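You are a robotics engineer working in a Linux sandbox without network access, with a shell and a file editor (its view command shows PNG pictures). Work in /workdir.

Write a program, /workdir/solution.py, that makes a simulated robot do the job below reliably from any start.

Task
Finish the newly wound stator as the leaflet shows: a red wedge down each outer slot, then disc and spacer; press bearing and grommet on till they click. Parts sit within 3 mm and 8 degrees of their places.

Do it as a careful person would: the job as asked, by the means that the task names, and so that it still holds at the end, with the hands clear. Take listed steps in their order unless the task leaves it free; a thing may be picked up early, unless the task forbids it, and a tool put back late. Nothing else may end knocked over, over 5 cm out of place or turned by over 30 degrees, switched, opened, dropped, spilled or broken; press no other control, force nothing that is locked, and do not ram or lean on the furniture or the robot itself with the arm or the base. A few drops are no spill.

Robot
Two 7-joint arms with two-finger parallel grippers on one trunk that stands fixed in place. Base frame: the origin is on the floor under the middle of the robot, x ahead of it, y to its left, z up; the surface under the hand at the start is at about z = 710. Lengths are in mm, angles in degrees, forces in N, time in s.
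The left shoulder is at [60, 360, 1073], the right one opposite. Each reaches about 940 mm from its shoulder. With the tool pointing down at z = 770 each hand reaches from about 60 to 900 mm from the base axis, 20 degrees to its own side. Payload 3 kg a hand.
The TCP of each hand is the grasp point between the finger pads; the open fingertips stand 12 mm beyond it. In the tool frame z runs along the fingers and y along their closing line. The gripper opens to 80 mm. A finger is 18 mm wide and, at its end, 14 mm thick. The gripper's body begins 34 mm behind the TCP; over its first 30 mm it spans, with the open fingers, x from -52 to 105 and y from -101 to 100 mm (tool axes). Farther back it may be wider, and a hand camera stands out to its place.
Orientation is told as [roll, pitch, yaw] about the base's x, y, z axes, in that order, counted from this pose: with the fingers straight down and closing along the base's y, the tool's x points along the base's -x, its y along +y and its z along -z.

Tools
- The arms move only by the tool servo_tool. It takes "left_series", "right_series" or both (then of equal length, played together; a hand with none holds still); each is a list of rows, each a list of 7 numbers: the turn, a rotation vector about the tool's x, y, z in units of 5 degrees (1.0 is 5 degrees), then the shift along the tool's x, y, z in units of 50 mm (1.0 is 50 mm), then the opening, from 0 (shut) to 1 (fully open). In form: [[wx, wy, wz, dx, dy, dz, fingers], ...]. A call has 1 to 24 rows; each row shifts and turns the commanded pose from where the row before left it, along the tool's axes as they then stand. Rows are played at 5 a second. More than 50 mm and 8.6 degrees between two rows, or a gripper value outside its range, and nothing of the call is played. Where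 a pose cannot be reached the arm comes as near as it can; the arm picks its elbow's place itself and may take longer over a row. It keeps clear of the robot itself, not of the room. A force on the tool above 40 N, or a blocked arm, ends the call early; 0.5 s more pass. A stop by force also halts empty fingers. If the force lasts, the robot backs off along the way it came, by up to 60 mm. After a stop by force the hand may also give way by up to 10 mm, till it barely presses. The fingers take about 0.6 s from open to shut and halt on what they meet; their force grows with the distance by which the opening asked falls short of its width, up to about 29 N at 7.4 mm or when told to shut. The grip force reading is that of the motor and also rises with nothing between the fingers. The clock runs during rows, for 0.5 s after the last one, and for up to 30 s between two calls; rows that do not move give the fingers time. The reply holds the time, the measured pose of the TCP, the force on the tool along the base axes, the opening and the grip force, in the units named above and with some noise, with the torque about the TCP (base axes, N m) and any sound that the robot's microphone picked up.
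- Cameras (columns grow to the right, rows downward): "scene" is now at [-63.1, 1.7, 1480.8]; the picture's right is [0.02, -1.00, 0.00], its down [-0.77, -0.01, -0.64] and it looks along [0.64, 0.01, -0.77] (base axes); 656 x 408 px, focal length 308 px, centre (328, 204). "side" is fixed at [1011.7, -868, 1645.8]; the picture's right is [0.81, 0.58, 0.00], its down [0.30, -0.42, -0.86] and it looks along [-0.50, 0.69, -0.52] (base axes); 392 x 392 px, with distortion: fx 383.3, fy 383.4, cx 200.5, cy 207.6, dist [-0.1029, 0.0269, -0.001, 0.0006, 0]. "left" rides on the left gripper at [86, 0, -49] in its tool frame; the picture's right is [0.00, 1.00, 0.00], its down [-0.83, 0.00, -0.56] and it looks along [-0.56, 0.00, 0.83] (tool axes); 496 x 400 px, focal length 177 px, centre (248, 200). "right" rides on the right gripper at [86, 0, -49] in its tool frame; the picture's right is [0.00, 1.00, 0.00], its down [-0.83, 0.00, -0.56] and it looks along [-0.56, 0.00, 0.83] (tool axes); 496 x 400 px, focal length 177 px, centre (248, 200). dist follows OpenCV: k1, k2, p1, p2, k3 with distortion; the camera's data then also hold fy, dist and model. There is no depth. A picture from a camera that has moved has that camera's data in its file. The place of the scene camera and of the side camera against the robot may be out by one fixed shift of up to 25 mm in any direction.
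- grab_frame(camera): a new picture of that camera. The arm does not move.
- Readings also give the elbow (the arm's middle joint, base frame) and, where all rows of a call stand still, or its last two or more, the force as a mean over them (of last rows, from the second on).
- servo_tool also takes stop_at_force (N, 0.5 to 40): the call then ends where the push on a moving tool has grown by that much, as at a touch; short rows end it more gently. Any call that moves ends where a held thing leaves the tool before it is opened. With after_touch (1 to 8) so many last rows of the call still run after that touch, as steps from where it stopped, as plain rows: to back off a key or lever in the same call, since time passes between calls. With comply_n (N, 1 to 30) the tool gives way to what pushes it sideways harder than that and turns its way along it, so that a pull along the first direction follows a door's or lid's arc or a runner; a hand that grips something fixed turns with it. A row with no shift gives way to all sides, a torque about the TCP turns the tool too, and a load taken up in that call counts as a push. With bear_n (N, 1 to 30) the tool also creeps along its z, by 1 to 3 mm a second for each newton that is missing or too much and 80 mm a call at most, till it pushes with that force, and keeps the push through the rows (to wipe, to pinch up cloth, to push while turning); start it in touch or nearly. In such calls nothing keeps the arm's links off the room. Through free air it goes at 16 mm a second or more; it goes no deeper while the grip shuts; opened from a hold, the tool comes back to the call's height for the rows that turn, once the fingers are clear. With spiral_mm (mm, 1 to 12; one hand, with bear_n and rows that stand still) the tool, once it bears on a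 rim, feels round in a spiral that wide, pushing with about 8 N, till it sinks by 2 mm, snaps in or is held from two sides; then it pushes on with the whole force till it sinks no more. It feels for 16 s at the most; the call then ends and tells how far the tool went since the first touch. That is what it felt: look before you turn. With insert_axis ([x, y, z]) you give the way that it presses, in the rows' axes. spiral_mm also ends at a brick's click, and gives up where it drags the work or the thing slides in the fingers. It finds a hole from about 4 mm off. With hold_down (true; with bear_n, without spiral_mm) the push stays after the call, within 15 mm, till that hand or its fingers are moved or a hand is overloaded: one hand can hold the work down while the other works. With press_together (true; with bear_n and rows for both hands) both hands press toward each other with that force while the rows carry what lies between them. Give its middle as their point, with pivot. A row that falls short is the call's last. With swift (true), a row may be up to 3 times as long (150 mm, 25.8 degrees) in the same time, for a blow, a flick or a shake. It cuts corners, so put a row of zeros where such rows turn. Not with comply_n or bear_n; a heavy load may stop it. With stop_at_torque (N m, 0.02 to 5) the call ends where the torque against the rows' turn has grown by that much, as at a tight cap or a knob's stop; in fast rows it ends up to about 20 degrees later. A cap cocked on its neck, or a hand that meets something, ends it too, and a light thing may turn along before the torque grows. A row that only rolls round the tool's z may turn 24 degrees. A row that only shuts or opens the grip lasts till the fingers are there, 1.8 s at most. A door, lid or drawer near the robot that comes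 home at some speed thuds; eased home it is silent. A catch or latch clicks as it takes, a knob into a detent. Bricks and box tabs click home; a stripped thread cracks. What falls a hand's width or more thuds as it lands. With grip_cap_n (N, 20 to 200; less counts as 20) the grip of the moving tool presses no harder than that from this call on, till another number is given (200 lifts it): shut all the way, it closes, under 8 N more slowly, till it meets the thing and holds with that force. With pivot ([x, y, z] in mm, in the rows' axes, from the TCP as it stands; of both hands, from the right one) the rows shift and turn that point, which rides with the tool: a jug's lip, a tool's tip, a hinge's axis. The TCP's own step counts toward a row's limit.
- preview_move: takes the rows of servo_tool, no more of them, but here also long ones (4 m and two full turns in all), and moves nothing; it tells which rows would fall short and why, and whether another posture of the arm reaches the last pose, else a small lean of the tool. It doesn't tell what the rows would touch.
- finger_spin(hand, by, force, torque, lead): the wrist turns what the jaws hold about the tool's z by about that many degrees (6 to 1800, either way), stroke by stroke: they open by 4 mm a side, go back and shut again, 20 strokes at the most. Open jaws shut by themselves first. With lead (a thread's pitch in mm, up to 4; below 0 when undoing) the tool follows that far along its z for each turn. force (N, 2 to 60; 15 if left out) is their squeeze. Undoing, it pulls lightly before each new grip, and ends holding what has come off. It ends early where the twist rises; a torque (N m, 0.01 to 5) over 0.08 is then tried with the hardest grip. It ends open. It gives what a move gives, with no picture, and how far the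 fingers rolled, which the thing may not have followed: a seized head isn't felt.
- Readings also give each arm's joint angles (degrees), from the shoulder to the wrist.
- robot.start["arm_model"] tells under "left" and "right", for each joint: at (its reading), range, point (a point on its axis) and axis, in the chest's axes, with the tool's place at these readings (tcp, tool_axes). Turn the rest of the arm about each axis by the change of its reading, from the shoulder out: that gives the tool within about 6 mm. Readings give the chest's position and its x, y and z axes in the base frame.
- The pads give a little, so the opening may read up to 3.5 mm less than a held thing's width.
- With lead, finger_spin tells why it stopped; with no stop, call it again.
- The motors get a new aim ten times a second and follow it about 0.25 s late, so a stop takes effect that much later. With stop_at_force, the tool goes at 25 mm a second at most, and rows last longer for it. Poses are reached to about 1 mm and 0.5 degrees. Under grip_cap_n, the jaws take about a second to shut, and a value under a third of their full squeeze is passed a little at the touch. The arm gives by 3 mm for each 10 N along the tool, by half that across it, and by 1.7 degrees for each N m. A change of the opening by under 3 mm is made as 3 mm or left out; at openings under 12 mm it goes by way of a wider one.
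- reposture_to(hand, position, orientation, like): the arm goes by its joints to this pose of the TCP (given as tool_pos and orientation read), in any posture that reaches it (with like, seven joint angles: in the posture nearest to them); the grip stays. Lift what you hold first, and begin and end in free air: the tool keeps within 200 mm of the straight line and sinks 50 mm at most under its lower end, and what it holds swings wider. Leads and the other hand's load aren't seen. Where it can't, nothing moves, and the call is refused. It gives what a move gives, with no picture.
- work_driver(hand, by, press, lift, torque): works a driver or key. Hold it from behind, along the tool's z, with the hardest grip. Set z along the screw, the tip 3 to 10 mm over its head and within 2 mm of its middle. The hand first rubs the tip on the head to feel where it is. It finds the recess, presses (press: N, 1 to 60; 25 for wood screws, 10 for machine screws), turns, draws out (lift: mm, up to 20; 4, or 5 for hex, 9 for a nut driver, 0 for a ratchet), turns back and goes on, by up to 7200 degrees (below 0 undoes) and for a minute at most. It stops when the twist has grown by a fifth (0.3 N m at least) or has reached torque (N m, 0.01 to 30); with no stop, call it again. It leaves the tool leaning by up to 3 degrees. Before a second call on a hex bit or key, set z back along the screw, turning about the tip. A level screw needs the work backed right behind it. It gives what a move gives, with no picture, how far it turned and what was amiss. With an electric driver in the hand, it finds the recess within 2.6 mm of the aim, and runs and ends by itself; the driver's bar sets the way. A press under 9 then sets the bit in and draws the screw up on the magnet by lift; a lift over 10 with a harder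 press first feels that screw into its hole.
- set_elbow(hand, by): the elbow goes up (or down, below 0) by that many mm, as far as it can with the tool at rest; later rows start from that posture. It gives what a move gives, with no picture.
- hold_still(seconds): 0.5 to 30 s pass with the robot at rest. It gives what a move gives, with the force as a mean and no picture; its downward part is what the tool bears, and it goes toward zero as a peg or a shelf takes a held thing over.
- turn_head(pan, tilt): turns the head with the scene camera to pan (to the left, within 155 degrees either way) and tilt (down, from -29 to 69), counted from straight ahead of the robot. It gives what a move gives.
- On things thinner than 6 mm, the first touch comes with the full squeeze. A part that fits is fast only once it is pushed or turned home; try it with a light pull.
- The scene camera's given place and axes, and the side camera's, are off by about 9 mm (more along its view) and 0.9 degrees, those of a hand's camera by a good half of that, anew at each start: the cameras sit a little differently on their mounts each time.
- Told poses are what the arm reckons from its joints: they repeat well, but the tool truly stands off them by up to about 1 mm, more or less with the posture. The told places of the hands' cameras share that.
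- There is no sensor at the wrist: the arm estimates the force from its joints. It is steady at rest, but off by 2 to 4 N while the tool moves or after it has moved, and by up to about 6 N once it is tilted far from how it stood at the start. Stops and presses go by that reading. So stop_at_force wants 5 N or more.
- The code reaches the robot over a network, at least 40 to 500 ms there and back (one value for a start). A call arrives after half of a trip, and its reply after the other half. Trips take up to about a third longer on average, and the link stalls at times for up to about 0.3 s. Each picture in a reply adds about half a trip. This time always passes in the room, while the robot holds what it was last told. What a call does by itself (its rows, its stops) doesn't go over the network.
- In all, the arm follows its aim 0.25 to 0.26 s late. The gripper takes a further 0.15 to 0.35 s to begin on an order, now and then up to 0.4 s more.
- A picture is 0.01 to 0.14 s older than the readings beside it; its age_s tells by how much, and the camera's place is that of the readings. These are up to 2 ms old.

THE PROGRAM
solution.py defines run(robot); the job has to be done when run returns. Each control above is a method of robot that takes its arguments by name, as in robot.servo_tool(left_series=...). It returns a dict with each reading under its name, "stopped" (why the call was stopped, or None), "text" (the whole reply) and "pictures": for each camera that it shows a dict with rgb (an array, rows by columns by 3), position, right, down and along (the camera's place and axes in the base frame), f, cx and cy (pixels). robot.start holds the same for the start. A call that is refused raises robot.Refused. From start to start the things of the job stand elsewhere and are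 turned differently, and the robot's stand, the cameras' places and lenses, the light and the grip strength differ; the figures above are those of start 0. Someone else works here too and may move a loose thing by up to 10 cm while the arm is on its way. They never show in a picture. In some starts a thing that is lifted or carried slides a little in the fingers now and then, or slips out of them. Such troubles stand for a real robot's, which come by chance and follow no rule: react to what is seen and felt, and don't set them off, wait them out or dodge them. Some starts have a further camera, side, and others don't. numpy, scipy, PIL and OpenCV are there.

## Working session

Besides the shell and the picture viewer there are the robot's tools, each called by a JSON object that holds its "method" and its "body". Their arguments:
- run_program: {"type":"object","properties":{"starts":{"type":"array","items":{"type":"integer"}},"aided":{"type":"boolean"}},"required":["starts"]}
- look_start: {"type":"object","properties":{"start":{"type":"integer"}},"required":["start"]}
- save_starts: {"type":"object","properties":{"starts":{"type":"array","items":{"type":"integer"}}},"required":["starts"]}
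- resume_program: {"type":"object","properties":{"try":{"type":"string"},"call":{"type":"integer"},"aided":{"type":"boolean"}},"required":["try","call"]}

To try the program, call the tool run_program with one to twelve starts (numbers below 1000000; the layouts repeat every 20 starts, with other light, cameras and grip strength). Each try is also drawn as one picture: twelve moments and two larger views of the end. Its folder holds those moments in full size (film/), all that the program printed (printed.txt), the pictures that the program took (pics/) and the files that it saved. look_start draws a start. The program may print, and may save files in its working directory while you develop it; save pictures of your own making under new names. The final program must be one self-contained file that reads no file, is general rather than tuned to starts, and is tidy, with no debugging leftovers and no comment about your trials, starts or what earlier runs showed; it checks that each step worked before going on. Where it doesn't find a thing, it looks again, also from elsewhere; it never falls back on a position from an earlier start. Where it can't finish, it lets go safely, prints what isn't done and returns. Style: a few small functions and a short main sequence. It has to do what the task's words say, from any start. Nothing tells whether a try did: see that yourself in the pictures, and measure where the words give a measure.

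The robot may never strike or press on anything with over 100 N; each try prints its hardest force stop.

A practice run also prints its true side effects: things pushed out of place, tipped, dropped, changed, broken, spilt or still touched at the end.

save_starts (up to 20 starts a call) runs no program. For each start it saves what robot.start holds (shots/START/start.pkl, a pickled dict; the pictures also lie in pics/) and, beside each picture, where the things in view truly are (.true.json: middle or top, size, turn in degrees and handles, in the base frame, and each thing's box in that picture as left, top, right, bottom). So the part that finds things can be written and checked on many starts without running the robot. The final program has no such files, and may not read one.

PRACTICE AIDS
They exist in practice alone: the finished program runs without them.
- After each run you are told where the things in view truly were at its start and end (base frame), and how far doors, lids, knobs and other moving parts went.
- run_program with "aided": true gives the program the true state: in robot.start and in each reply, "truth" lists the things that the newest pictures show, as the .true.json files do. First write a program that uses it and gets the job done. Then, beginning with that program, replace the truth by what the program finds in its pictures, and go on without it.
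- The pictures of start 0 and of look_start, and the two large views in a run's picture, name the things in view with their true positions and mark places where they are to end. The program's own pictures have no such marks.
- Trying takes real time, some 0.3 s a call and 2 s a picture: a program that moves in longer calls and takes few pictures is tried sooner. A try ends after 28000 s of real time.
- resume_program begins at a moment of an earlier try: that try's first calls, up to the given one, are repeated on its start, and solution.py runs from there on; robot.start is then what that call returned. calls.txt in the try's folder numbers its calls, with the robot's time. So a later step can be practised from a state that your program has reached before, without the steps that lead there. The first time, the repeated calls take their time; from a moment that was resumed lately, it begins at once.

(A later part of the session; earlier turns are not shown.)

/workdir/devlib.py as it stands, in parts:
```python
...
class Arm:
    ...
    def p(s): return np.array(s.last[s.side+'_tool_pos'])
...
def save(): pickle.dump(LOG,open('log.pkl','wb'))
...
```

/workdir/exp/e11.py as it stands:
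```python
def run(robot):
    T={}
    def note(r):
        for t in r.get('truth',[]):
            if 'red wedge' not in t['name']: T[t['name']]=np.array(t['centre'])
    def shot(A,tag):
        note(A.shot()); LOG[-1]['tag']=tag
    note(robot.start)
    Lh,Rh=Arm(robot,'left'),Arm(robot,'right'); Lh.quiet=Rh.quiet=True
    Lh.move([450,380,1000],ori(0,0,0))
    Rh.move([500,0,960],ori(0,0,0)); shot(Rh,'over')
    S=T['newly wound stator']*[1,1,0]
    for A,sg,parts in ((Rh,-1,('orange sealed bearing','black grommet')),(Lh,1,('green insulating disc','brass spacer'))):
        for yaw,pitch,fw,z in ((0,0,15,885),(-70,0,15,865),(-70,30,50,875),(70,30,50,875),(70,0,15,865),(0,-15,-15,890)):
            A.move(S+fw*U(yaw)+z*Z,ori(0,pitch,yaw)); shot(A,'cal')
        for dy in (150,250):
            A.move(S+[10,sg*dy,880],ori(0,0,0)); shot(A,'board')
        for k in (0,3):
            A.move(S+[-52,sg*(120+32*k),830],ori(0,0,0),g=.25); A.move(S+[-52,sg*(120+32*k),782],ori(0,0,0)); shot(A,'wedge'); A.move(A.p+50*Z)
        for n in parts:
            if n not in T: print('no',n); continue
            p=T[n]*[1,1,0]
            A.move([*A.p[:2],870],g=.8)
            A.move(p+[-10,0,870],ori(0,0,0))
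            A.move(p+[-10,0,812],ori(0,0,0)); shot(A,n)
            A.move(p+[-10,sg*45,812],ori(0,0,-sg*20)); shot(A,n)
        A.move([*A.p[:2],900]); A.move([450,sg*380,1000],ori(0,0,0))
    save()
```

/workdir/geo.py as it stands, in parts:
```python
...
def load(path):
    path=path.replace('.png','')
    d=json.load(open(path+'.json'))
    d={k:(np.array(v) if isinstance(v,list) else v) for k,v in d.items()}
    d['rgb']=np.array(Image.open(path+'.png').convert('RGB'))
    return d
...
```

```bash
mkdir -p /workdir/src && cd /workdir && cat > src/a_head.py <<'EOF'
"""Finish a wound stator: twelve wedges, disc, spacer, bearing and grommet.

Lengths are in mm and angles in degrees, in the robot's base frame.
"""
from collections import namedtuple

import cv2
import numpy as np
from scipy.ndimage import gaussian_filter1d, map_coordinates
from scipy.optimize import least_squares
from scipy.spatial.transform import Rotation

UP = np.array([0.0, 0.0, 1.0])
TABLE, BOARD, RACK, BLOCK = 710.0, 718.0, 730.0, 750.0   # heights of the tops
FACE, SHOULDER, SHAFT_END = 768.0, 788.0, 838.0          # heights on the stator


# ---------------------------------------------------------------- geometry

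def heading(angle):
    """Level unit vector(s) at the given angle(s) from the x axis."""
    a = np.radians(angle)
    return np.stack([np.cos(a), np.sin(a), 0 * a], -1)


def turn(vector):
    """Rotation matrix of a rotation vector in degrees."""
    return Rotation.from_rotvec(np.radians(vector)).as_matrix()


def tool_axes(yaw=0.0, pitch=0.0, roll=0.0):
    """Tool axes (as columns) for an orientation as the robot tells it."""
    return Rotation.from_euler("xyz", [roll, pitch, yaw], degrees=True).as_matrix() @ np.diag([-1.0, 1.0, -1.0])


def at_height(point, z):
    return np.array([point[0], point[1], z], float)


def level_distance(a, b):
    return np.linalg.norm((np.asarray(a) - b)[..., :2], axis=-1)


def unit(v):
    return v / np.maximum(np.linalg.norm(v, axis=-1, keepdims=True), 1e-9)

EOF
cat > src/b_view.py <<'EOF'

# ---------------------------------------------------------------- pictures

class View:
    """A hand camera's picture; `trim` corrects the told pose (shift and turn in the camera's axes)."""

    def __init__(self, picture, trim=np.zeros(6)):
        self.picture = picture
        self.rgb = picture["rgb"]
        told = np.stack([picture["right"], picture["down"], picture["along"]], 1)
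        told = Rotation.from_matrix(told).as_matrix()
        self.origin = picture["position"] + told @ trim[:3]
        self.axes = told @ turn(trim[3:6])
        self.f, self.centre = picture["f"], np.array([picture["cx"], picture["cy"]])

    def project(self, points):
        local = (points - self.origin) @ self.axes
        return self.centre + self.f * local[..., :2] / np.maximum(local[..., 2:], 1.0)

    def shows(self, points, margin=4):
        pixel = self.project(points)
        return ((pixel > margin) & (pixel < np.array(self.rgb.shape[1::-1]) - margin)).all(-1)

    def on_level(self, pixel, z):
        """The point at height z that a pixel looks at."""
        ray = self.axes @ np.r_[(pixel - self.centre) / self.f, 1.0]
        return self.origin + ray * (z - self.origin[2]) / ray[2]

    def sample(self, image, points):
        return sample(image, self.project(points))


def sample(image, pixels):
    """Bilinear values of an image at pixel positions."""
    if image.ndim == 3:
        return np.stack([sample(image[..., c], pixels) for c in range(image.shape[2])], -1)
    return map_coordinates(image, [pixels[..., 1] - 0.5, pixels[..., 0] - 0.5], output=np.float32, order=1, mode="nearest")


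def level_grid(centre, half_x, half_y, step):
    """Points of a level rectangle round a centre, as an array of rows (x) and columns (y)."""
    x, y = np.mgrid[-int(half_x / step):int(half_x / step) + 1, -int(half_y / step):int(half_y / step) + 1]
    return centre + step * np.stack([x, y, 0 * x], -1)


def profiles(view, image, points, tangents, outwards, reach):
    """Image profiles across model edges: offsets (px), profiles, the edges' pixels and their normals."""
    pixel = view.project(points)
    along = unit(view.project(points + 0.1 * tangents) - pixel)
    normal = along[:, ::-1] * [1, -1]
    normal *= np.sign(np.sum(normal * (view.project(points + 0.1 * outwards) - pixel), 1) + 1e-9)[:, None]
    offsets = np.arange(-reach - 2, reach + 2.01, 0.25)
    line = pixel[:, None] + offsets[:, None] * normal[:, None]
    values = np.mean([sample(image, line + s * along[:, None]) for s in (-0.7, 0.0, 0.7)], 0)
    return offsets, values, pixel, normal


def peaks(offsets, response):
    """Sub-pixel place and height of each row's maximum; the height is 0 where it lies at an end."""
    offsets, response = offsets[7:-7], response[:, 7:-7]
    i, row = np.argmax(response[:, 1:-1], 1) + 1, np.arange(len(response))
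    before, top, after = response[row, i - 1], response[row, i], response[row, i + 1]
    shift = np.clip(0.5 * (before - after) / np.minimum(before - 2 * top + after, -1e-6), -1, 1)
    return offsets[i] + 0.25 * shift, np.where((top >= before) & (top >= after), top, 0)

EOF
cat > src/c_stator.py <<'EOF'

# ---------------------------------------------------------------- seeing the stator

def face_pattern():
    """Marks on the stator's face: points, directions from dark to bright, and which are thin slits."""
    marks = []
    for k in range(6):
        marks += [(20.5 * heading(60 * k - 18.0) + 4.1 * heading(a), heading(a), False) for a in np.arange(0.0, 360, 30)]
        marks += [(27.0 * heading(60 * k + 12.0) + 1.3 * heading(a), heading(a), False) for a in np.arange(0.0, 360, 60)]
    for a in np.arange(0.0, 360, 15):
        marks += [(66 * heading(a + b), -heading(a + b), False) for b in (3.75, 7.5, 11.25)]
        marks += [(r * heading(a), heading(a + 90), True) for r in ((64.9,) if a % 30 else (52.0, 62.5, 64.5))]
    return tuple(np.array(column) for column in zip(*marks))


MARKS, MARK_NORMALS, SLITS = face_pattern()


def face_points(pose):
    """The marks for a stator pose: centre of the face, then its turn as a rotation vector."""
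    return pose[:3] + MARKS @ turn(pose[3:6]).T


def find_marks(view, pose, reach, covered):
    """Where the marks show in a picture: (which were found, their pixels, their normals)."""
    points, normals = face_points(pose), MARK_NORMALS @ turn(pose[3:6]).T
    offsets, values, pixel, normal = profiles(view, view.rgb.min(2), points, np.cross(normals, UP), normals, reach)
    edge = 4 * gaussian_filter1d(values, 2.4, axis=1, order=1)
    slit = 16 * gaussian_filter1d(values, 3.0, axis=1, order=2)
    offset, strength = peaks(offsets, np.where(SLITS[:, None], slit, edge))
    found = (strength > 0.1 * values.max(1) + 1) & view.shows(points) & (level_distance(points, pose[:3]) > covered)
    rise = (view.origin - points) / (view.origin - points)[:, 2:]
    for height in np.arange(0, 72, 3):
        radius = level_distance(points + height * rise, pose[:3])
        found &= radius > (11.5 if height < 20 else 9)                             # behind the shaft
        if 0 < height <= 6:
            found &= (np.abs(radius - 57.2) > 3.2) & (np.abs(radius - 42.5) > 6.5)  # behind the windings
    return found, pixel + offset[:, None] * normal, normal


def mark_errors(view, pose, marks, bloom):
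    """Pixel errors of found marks; bright steel looks wider by `bloom` pixels."""
    found, pixel, normal = marks
    return (np.sum((view.project(face_points(pose)) - pixel) * normal, 1) - bloom * ~SLITS)[found]


def fit_face(view, pose, slack, reaches=(3, 2, 1.5), covered=0.0):
    """Refine a stator pose, each number within about its slack. Gives pose, marks and the count that fit."""
    x = np.zeros(7)
    for reach in reaches:
        marks = find_marks(view, pose + x[:6], reach, covered)
        x = least_squares(lambda x: np.r_[mark_errors(view, pose + x[:6], marks, x[6]), 0.25 * x / np.r_[slack, 0.3]],
                          x, loss="soft_l1", f_scale=reach / 12).x
    return pose + x[:6], marks, int(np.sum(np.abs(mark_errors(view, pose + x[:6], marks, x[6])) < 0.4))


def spot_face(view, near, half, step):
    """Rough stator pose from its bright rings within `half` of a point, and how well it matches."""
    grid = level_grid(at_height(near, FACE), half + 70, half + 70, step)
    seen = view.sample(view.rgb.min(2), grid) * view.shows(grid)
    pattern = level_grid(np.zeros(3), 70, 70, step)
    best = (-1.0, None)
    for scale in np.arange(0.9, 1.11, 0.02):
        r = np.linalg.norm(pattern, axis=-1) / scale
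        steel = np.where(r < 10, 0.4, (r < 35) | (np.abs(r - 51.5) < 2.5) | (np.abs(r - 63) < 3)).astype(np.float32)
        match = cv2.matchTemplate(seen, cv2.GaussianBlur(steel, (0, 0), 1), cv2.TM_CCOEFF_NORMED)
        _, score, _, (col, row) = cv2.minMaxLoc(match)
        if score > best[0]:
            best = score, view.origin + (grid[row + len(r) // 2, col + len(r) // 2] - view.origin) / scale
    score, centre = best
    yaws = np.arange(-30.0, 30, 1)
    holes = centre + 20.5 * heading(yaws[:, None] + np.arange(-18.0, 340, 60))
    darkness = gaussian_filter1d(view.sample(view.rgb.min(2), holes).sum(1), 4, mode="wrap")
    return np.r_[centre, 0, 0, yaws[np.argmin(darkness)]], score


def solve_trim(pictures, near):
    """A camera's trim and the stator's pose from pictures of its face at several turns of the hand."""
    sights = []
    for picture in pictures:
        view = View(picture)
        pose, marks, count = fit_face(view, spot_face(view, near, 30, 0.8)[0], [9, 9, 9, 1, 1, 4], (4, 3, 2, 1.5, 1.5))
        if count > 80:
            sights.append((picture, marks, pose))
    if len(sights) < len(pictures) - 1:
        return None

    def unpack(x):
        return x[:6], np.r_[x[6:9], 0, 0, x[9]]

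    def errors(x):
        trim, pose = unpack(x)
        return np.concatenate([mark_errors(View(p, trim), pose, m, x[10]) for p, m, _ in sights] + [ZW * (x[8:9] - FACE)])

    rough = np.median([pose for _, _, pose in sights], 0)
    fit = least_squares(errors, np.r_[np.zeros(6), rough[:2], FACE, rough[5], 0], loss="soft_l1", f_scale=0.3)
    if DEBUG: print([ (int(m[0].sum())) for _,m,_ in sights], np.median(np.abs(fit.fun)).round(2), fit.x[10].round(2))
    return unpack(fit.x) if np.median(np.abs(fit.fun)) < 0.6 else None

ZW=0.; DEBUG=True
EOF
cat > dv.py <<'EOF'
import glob,pickle,time,numpy as np
from PIL import Image
np.set_printoptions(suppress=True,precision=2,linewidth=200)
for _f in sorted(glob.glob('/workdir/src/[a-z]_*.py')): exec(compile(open(_f).read(),_f,'exec'))
def log(d): return pickle.load(open(d+'/log.pkl','rb'))
def tru(L,name):
    o={}
    for l in L:
        for t in l['truth'] or []:
            if name in t['name']: o[tuple(t['centre'])]=t
    return list(o.values())
def show(ims,cols,f='/tmp/m.png'):
    h=max(i.shape[0] for i in ims); w=max(i.shape[1] for i in ims)
    W=np.zeros((h*((len(ims)+cols-1)//cols),w*cols,3),np.uint8)
    for k,i in enumerate(ims):
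        i=np.clip(i,0,255); W[k//cols*h:k//cols*h+i.shape[0],k%cols*w:k%cols*w+i.shape[1]]=i if i.ndim==3 else i[...,None]
    Image.fromarray(W).save(f)
D13=[f'runs/013_start{s}' for s in (1,2,3,4,6,7,8,9,12,18,19)]
EOF
cat > t1.py <<'EOF'
from dv import *
C={}
for d in D13:
    L=log(d); S=np.array(tru(L,'wound stator')[0]['centre'])
    t=time.time(); p,sc=spot_face(View(L[0]['pic']),np.array([565,0,0]),160,1.5); print(d,'over',p[:3]-[*S[:2],768],round(p[5]),round(sc,2),round(time.time()-t,1))
    for side in ('right','left'):
        t=time.time(); r=solve_trim([l['pic'] for l in L if l['tag']=='cal' and l['cam']==side],S)
        if r is None: print('FAIL'); continue
        print('   ',side,r[0],r[1]-[*S[:2],768,0,0,0],round(time.time()-t,1)); C[d,side]=r
pickle.dump(C,open('/tmp/cal.pkl','wb'))
EOF
python t1.py
```

```text
runs/013_start1 over [ 4.39 -1.44  4.74] -1 0.68 0.0
[184, 178, 228, 228, 180, 159] 0.23 0.34
    right [-0.37 -2.43 -1.59  0.63  0.28 -0.52] [-0.67  0.02  0.1   0.    0.   -0.06] 0.6
[191, 185, 225, 221, 181, 165] 0.22 0.2
    left [ 3.9   3.06  1.67 -0.28 -0.08  0.38] [ 0.76 -1.93 -0.41  0.    0.   -0.44] 0.6
runs/013_start2 over [ 0.  -1.5  0. ] 1 0.62 0.0
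[189, 183, 228, 228, 182, 165] 0.09 0.08
    right [-0.11  3.15 -2.72  0.41  0.4   0.24] [ 0.37  0.42  0.92  0.    0.   -0.09] 0.6
[186, 177, 228, 228, 183, 163] 0.12 0.36
    left [ 0.44  0.8   4.72  0.3  -0.57  0.04] [ 0.32  1.01 -0.19  0.    0.   -0.14] 0.6
runs/013_start3 over [ 0.5 -2.5  0. ] 0 0.51 0.0
[176, 177, 228, 228, 170, 164] 0.11 0.27
    right [ 2.09  0.6  -5.81 -0.04 -0.28  0.19] [ 0.25  0.08  0.03  0.    0.   -0.39] 0.6
[181, 176, 222, 222, 171, 162] 0.12 0.29
    left [ 4.57 -0.57  8.27  0.35 -0.04  0.22] [-0.87 -0.23  0.51  0.    0.   -0.6 ] 0.6
runs/013_start4 over [-6.29 -1.45  9.3 ] 1 0.69 0.0
[183, 182, 228, 224, 180, 151] 0.15 0.43
    right [ 0.62  1.3   7.08  0.02 -0.08  0.56] [-0.2  -0.79  0.89  0.    0.   -0.22] 0.6
[190, 186, 218, 219, 178, 163] 0.11 -0.03
    left [ 5.27 -1.15  8.87  0.14  0.1   0.17] [-0.48  0.19  1.17  0.    0.   -0.03] 0.6
runs/013_start6 over [-5.91  4.42  4.73] 0 0.64 0.0
[190, 176, 224, 221, 182, 162] 0.14 0.36
    right [-3.7   2.65  3.81  0.08 -0.11  0.29] [-0.47 -0.08  0.26  0.    0.   -0.47] 0.6
[185, 176, 228, 228, 177, 163] 0.09 0.15
    left [ 0.49 -4.2   4.1  -0.31  0.08  0.3 ] [ 0.86 -0.42  0.45  0.    0.   -0.22] 0.6
runs/013_start7 over [ 8. -2.  0.] 0 0.62 0.0
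[182, 180, 228, 228, 179, 160] 0.13 0.29
    right [ 1.66 -2.7  -8.9   0.41  0.19 -0.72] [-0.19 -0.27  0.45  0.    0.    0.36] 0.6
[185, 174, 228, 227, 177, 163] 0.11 0.23
    left [-2.36 -2.17 -1.85  0.17 -0.12 -0.02] [-1.45 -0.32  0.62  0.    0.    0.14] 0.6
runs/013_start8 over [ 4.11 -2.54 -4.93] 0 0.52 0.0
[182, 176, 228, 228, 174, 165] 0.11 0.03
    right [ 0.67 -0.17 -9.1  -0.16  0.23  0.08] [-0.41 -0.48  0.28  0.    0.   -0.17] 0.6
[181, 173, 225, 227, 181, 163] 0.09 0.2
    left [-1.26  2.42 -5.17 -0.02 -0.13 -0.62] [ 1.19 -0.36  0.39  0.    0.    0.16] 0.6
runs/013_start9 over [-1.48 -2.95  4.74] 0 0.58 0.0
[177, 176, 228, 228, 170, 162] 0.23 0.08
    right [ 1.74 -2.17  2.63 -0.23 -0.01 -0.32] [-0.48 -0.72  0.01  0.    0.    0.22] 0.6
[183, 178, 228, 228, 182, 165] 0.17 -0.04
    left [-3.12  4.47 -2.56  0.86  0.45 -0.78] [ 0.26 -0.14  0.77  0.    0.    0.55] 0.6
runs/013_start12 over [-9.83 -6.91 17.89] 0 0.59 0.0
[186, 184, 215, 217, 174, 162] 0.13 0.28
    right [ 4.89  2.83 14.47  0.79  0.45  0.15] [ 0.02 -0.41  0.81  0.    0.    0.09] 0.6
[191, 183, 218, 213, 185, 165] 0.1 0.07
    left [-2.64  6.56 -3.44 -0.33  0.2   0.09] [ 0.9  -1.1   0.52  0.    0.    0.21] 0.6
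runs/013_start18 over [-1.   2.5  0. ] 0 0.68 0.0
[190, 181, 228, 227, 183, 161] 0.19 0.34
    right [-3.19  4.15 -1.47  0.63 -0.2   0.03] [-0.37 -0.5   0.29  0.    0.   -0.09] 0.6
[187, 183, 228, 228, 181, 163] 0.14 0.12
    left [ 3.18  0.71 -3.27  0.88 -0.22 -0.23] [ 0.09 -1.57 -0.07  0.    0.    0.26] 0.6
runs/013_start19 over [ 6.2  -3.16 -9.91] 0 0.65 0.0
[191, 187, 228, 228, 183, 164] 0.1 0.16
    right [  3.62   1.65 -16.38   0.07  -0.03   0.56] [ 0.45  0.76  0.39  0.    0.   -0.36] 0.6
[190, 178, 226, 227, 182, 164] 0.1 0.23
    left [-3.18 -4.51 -9.66 -0.35 -0.2  -0.45] [-1.47  0.8  -0.02  0.    0.   -0.04] 0.6
```

```bash
cd /workdir && cat > t2.py <<'EOF'
from dv import *
C=pickle.load(open('/tmp/cal.pkl','rb'))
ims=[]
for d in D13[:11]:
    L=log(d)
    l=[l for l in L if l['tag']=='wedge'][1]
    im=l['pic']['rgb'][70:215,148:348][::-1,::-1]; f=im.astype(np.float32)
    red=(f[...,0]-f[...,1])/(f[...,0]+8)
    ims+= [cv2.resize(im,None,fx=1.5,fy=1.5,interpolation=cv2.INTER_CUBIC),cv2.resize(red*300,None,fx=1.5,fy=1.5,interpolation=cv2.INTER_CUBIC)]
show(ims,6)
EOF
python t2.py
```

```text
(no output)
```

View /tmp/m.png

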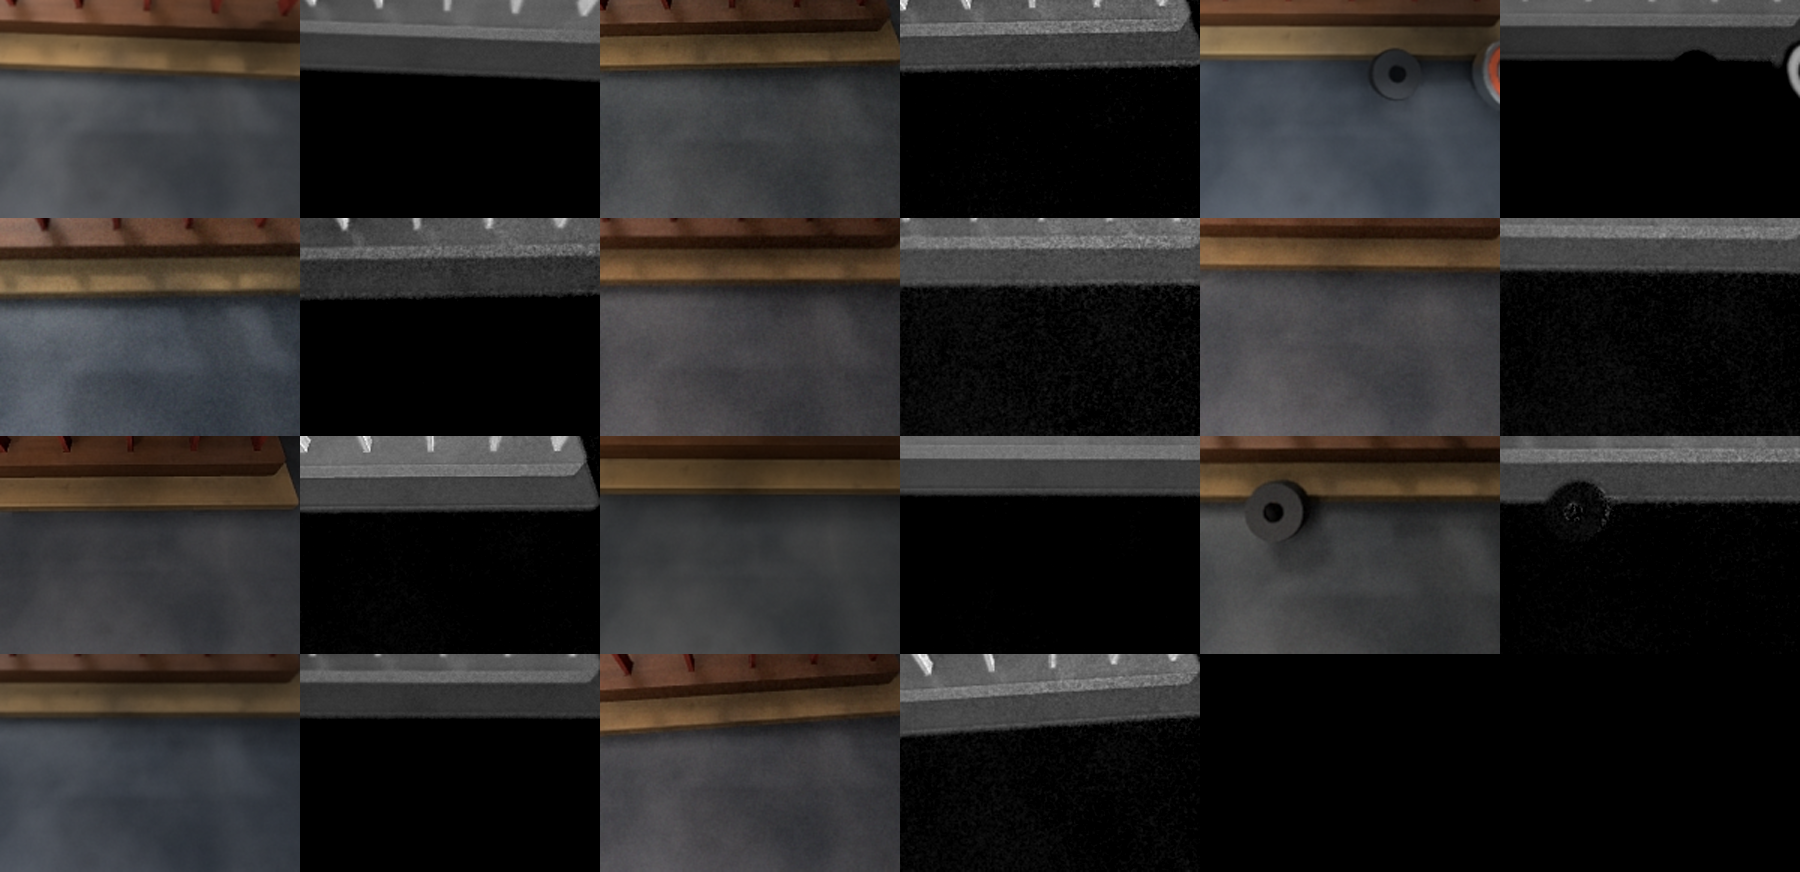

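```bash
cd /workdir && cat > t2.py <<'EOF'
from dv import *
C=pickle.load(open('/tmp/cal.pkl','rb'))
ims=[]
for d in D13[:9]:
    L=log(d)
    l=[l for l in L if l['tag']=='wedge'][1]; v=View(l['pic'],C[d,'right'][0]); u,w=v.project(np.array(l['last']['right_tool_pos'])-42*UP).astype(int)
    im=l['pic']['rgb'][w-40:w+40,u-75:u+75][::-1,::-1]; f=im.astype(np.float32)
    red=(f[...,0]-f[...,1])/(f[...,0]+8)
    ims+= [cv2.resize(im*1.6,None,fx=2.7,fy=2.7,interpolation=cv2.INTER_CUBIC),cv2.resize(red*300,None,fx=2.7,fy=2.7,interpolation=cv2.INTER_CUBIC)]
show(ims,4)
EOF
python t2.py
```

```text
(no output)
```

View /tmp/m.png

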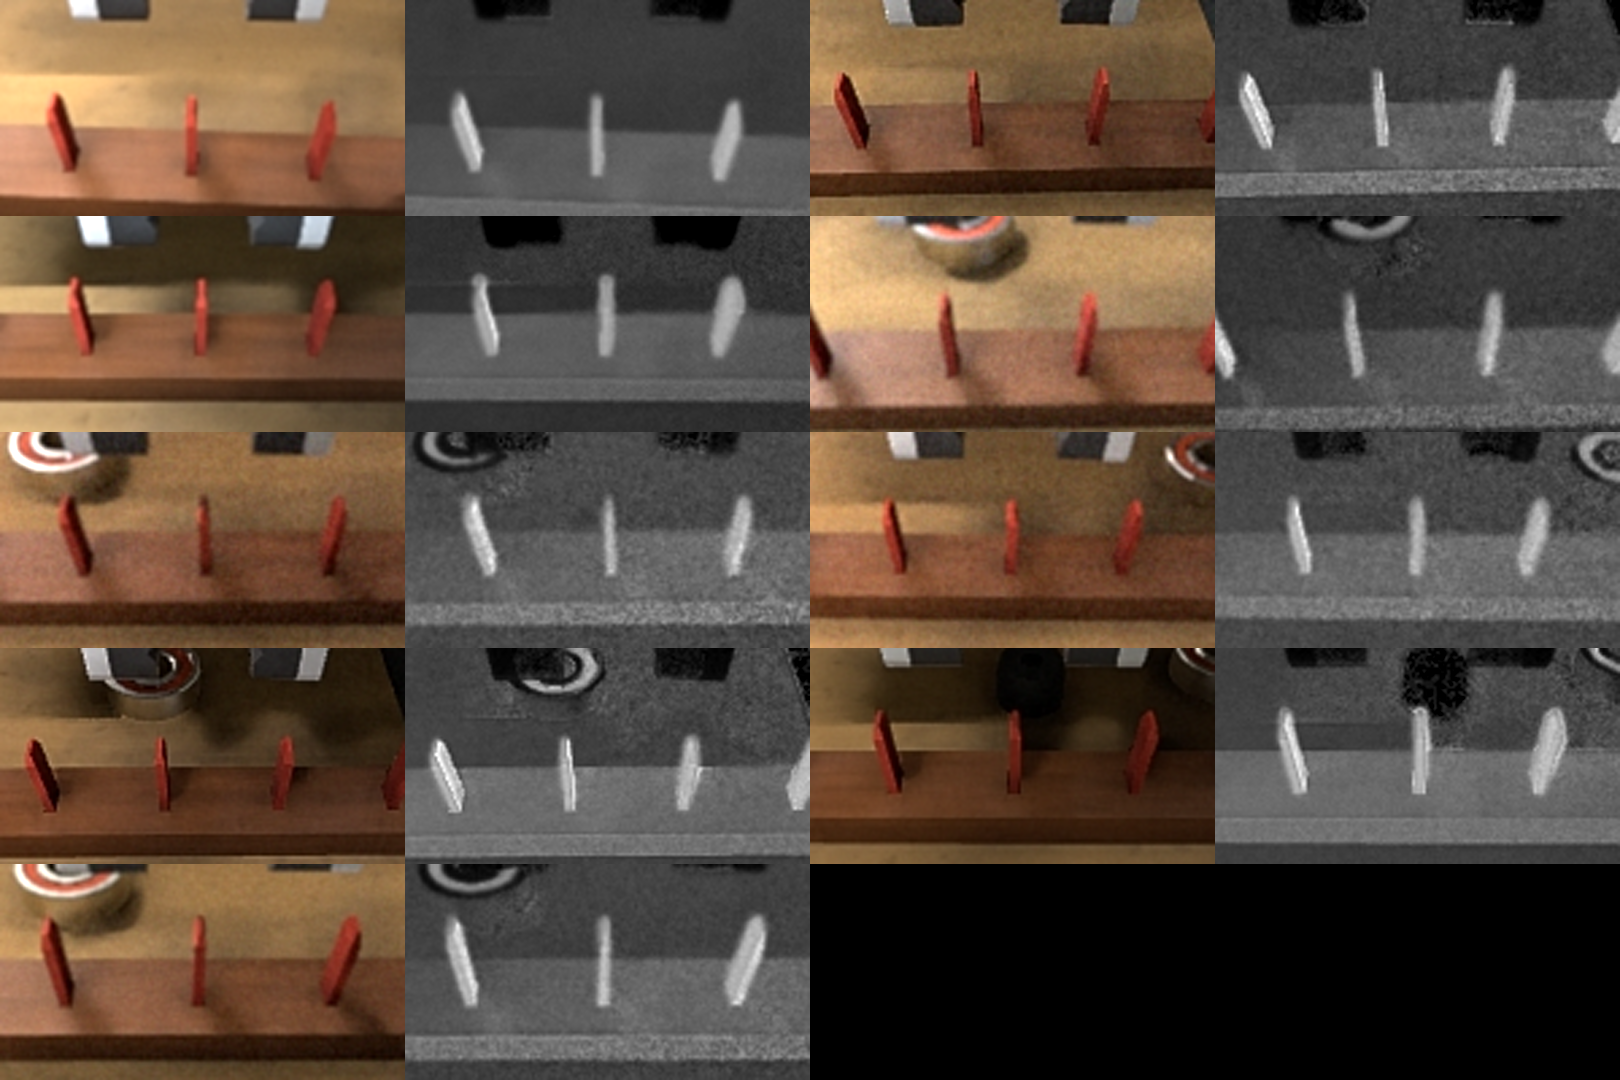

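```bash
cd /workdir && cat > t3.py <<'EOF'
from dv import *
C=pickle.load(open('/tmp/cal.pkl','rb'))
ims=[]
for name,side in (('black grommet','right'),('orange sealed bearing','right'),('brass spacer','left')):
  for which in (0,1):
    for d in D13:
        L=log(d); t=tru(L,name)[0]
        l=[l for l in L if l['tag']==name][0] if which==0 else [l for l in L if l['tag']=='board' and l['cam']==side][1 if side=='right' else 0]
        v=View(l['pic'],C[d,side][0]); u,w=v.project(np.array(t['centre']))
        im=cv2.getRectSubPix(l['pic']['rgb'],(54,54),(u,w))[::-1,::-1].astype(np.float32)
        im=cv2.resize(im*200/np.percentile(im.max(2),97),None,fx=3,fy=3,interpolation=cv2.INTER_CUBIC)
        im=np.ascontiguousarray(im); cv2.putText(im,'%s %d'%(d[14:],t['tilt']),(2,12),0,.45,(255,255,0)); ims.append(im)
show(ims,11)
EOF
python t3.py
```

```text
(no output)
```

View /tmp/m.png

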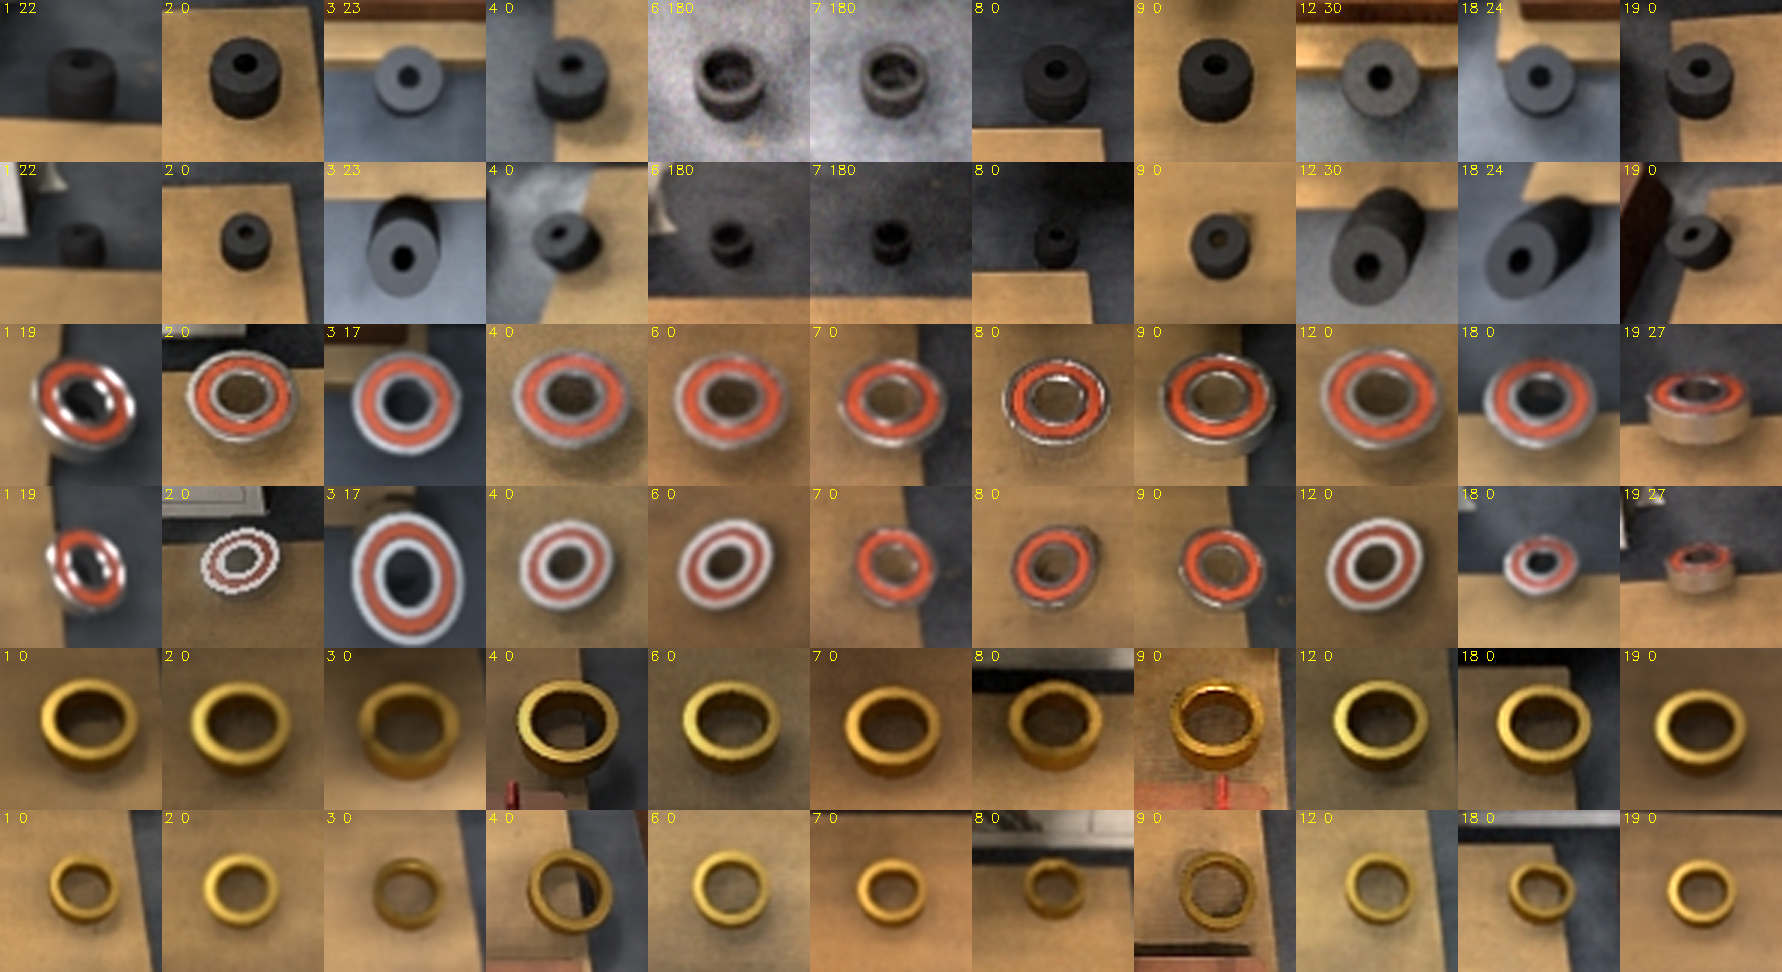

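```bash
cd /workdir && cat > t4.py <<'EOF'
from dv import *
C=pickle.load(open('/tmp/cal.pkl','rb'))
ims=[]
L=log('runs/010_start0'); TR={'left':np.array([.76,-1.75,-7.42,.6,.52,.43]),'right':np.array([2.76,0,4.75,.49,.04,.07])}
def put(v,c,circles,k=7,w=110):
    u=v.project(np.array(c)); o=(u-w/2).astype(int)
    im=v.rgb[o[1]:o[1]+w,o[0]:o[0]+w].astype(np.float32); im=cv2.resize(im*230/np.percentile(im.max(2),98),None,fx=k,fy=k,interpolation=cv2.INTER_CUBIC)
    for r,z in circles:
        for p in (v.project(np.array([c[0],c[1],z])+r*heading(np.arange(0,360,15.)))-o)*k: cv2.circle(im,tuple(p.astype(int)),1,(0,255,255),-1)
    ims.append(im[::-1,::-1])
for i,l in enumerate(L): print(i,l['cam'],l['last'][l['cam']+'_tool_pos'],end=';')
put(View(L[1]['pic'],TR['left']),(597,195.7,731),[(28,728),(28,726),(13.5,736),(10.5,736)],5,120)
put(View(L[7]['pic'],TR['left']),(620,77.7,723),[(14.5,728),(14.5,718),(11,728)],7,86)
put(View(L[13]['pic'],TR['right']),(614.3,-247,723),[(17.5,729),(17.5,718),(15,729),(10.5,729),(7.5,729)],7,86)
put(View(L[13]['pic'],TR['right']),(553.3,-209,725),[(11.5,733),(11.5,718),(4,733)],7,86)
put(View(L[5]['pic'],TR['left']),(565,-49.25,838),[(7.5,838),(4,838)],10,60)
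put(View(L[5]['pic'],TR['left']),(565,-49.25,780),[(10,788),(7.5,788),(13.5,778),(28,770)],8,75)
show(ims,3)
EOF
python t4.py
```

```text
0 left [596.5, 194.7, 783.4];1 left [596.5, 195.0, 743.4];2 left [596.2, 194.5, 879.8];3 left [565.4, -49.2, 861.5];4 left [564.6, -49.3, 805.0];5 left [564.1, -49.4, 874.8];6 left [620.6, 76.4, 775.4];7 left [620.2, 76.3, 734.8];8 left [619.8, 77.9, 879.6];9 left [565.0, -49.1, 862.1];10 left [564.6, -49.3, 805.2];11 left [564.9, -49.7, 876.0];12 right [614.5, -246.4, 775.4];13 right [614.1, -247.0, 734.9];14 right [614.0, -247.8, 879.5];15 right [566.0, -50.0, 862.4];16 right [566.5, -49.8, 854.7];17 right [567.7, -48.5, 852.7];18 right [566.2, -49.9, 914.9];
```

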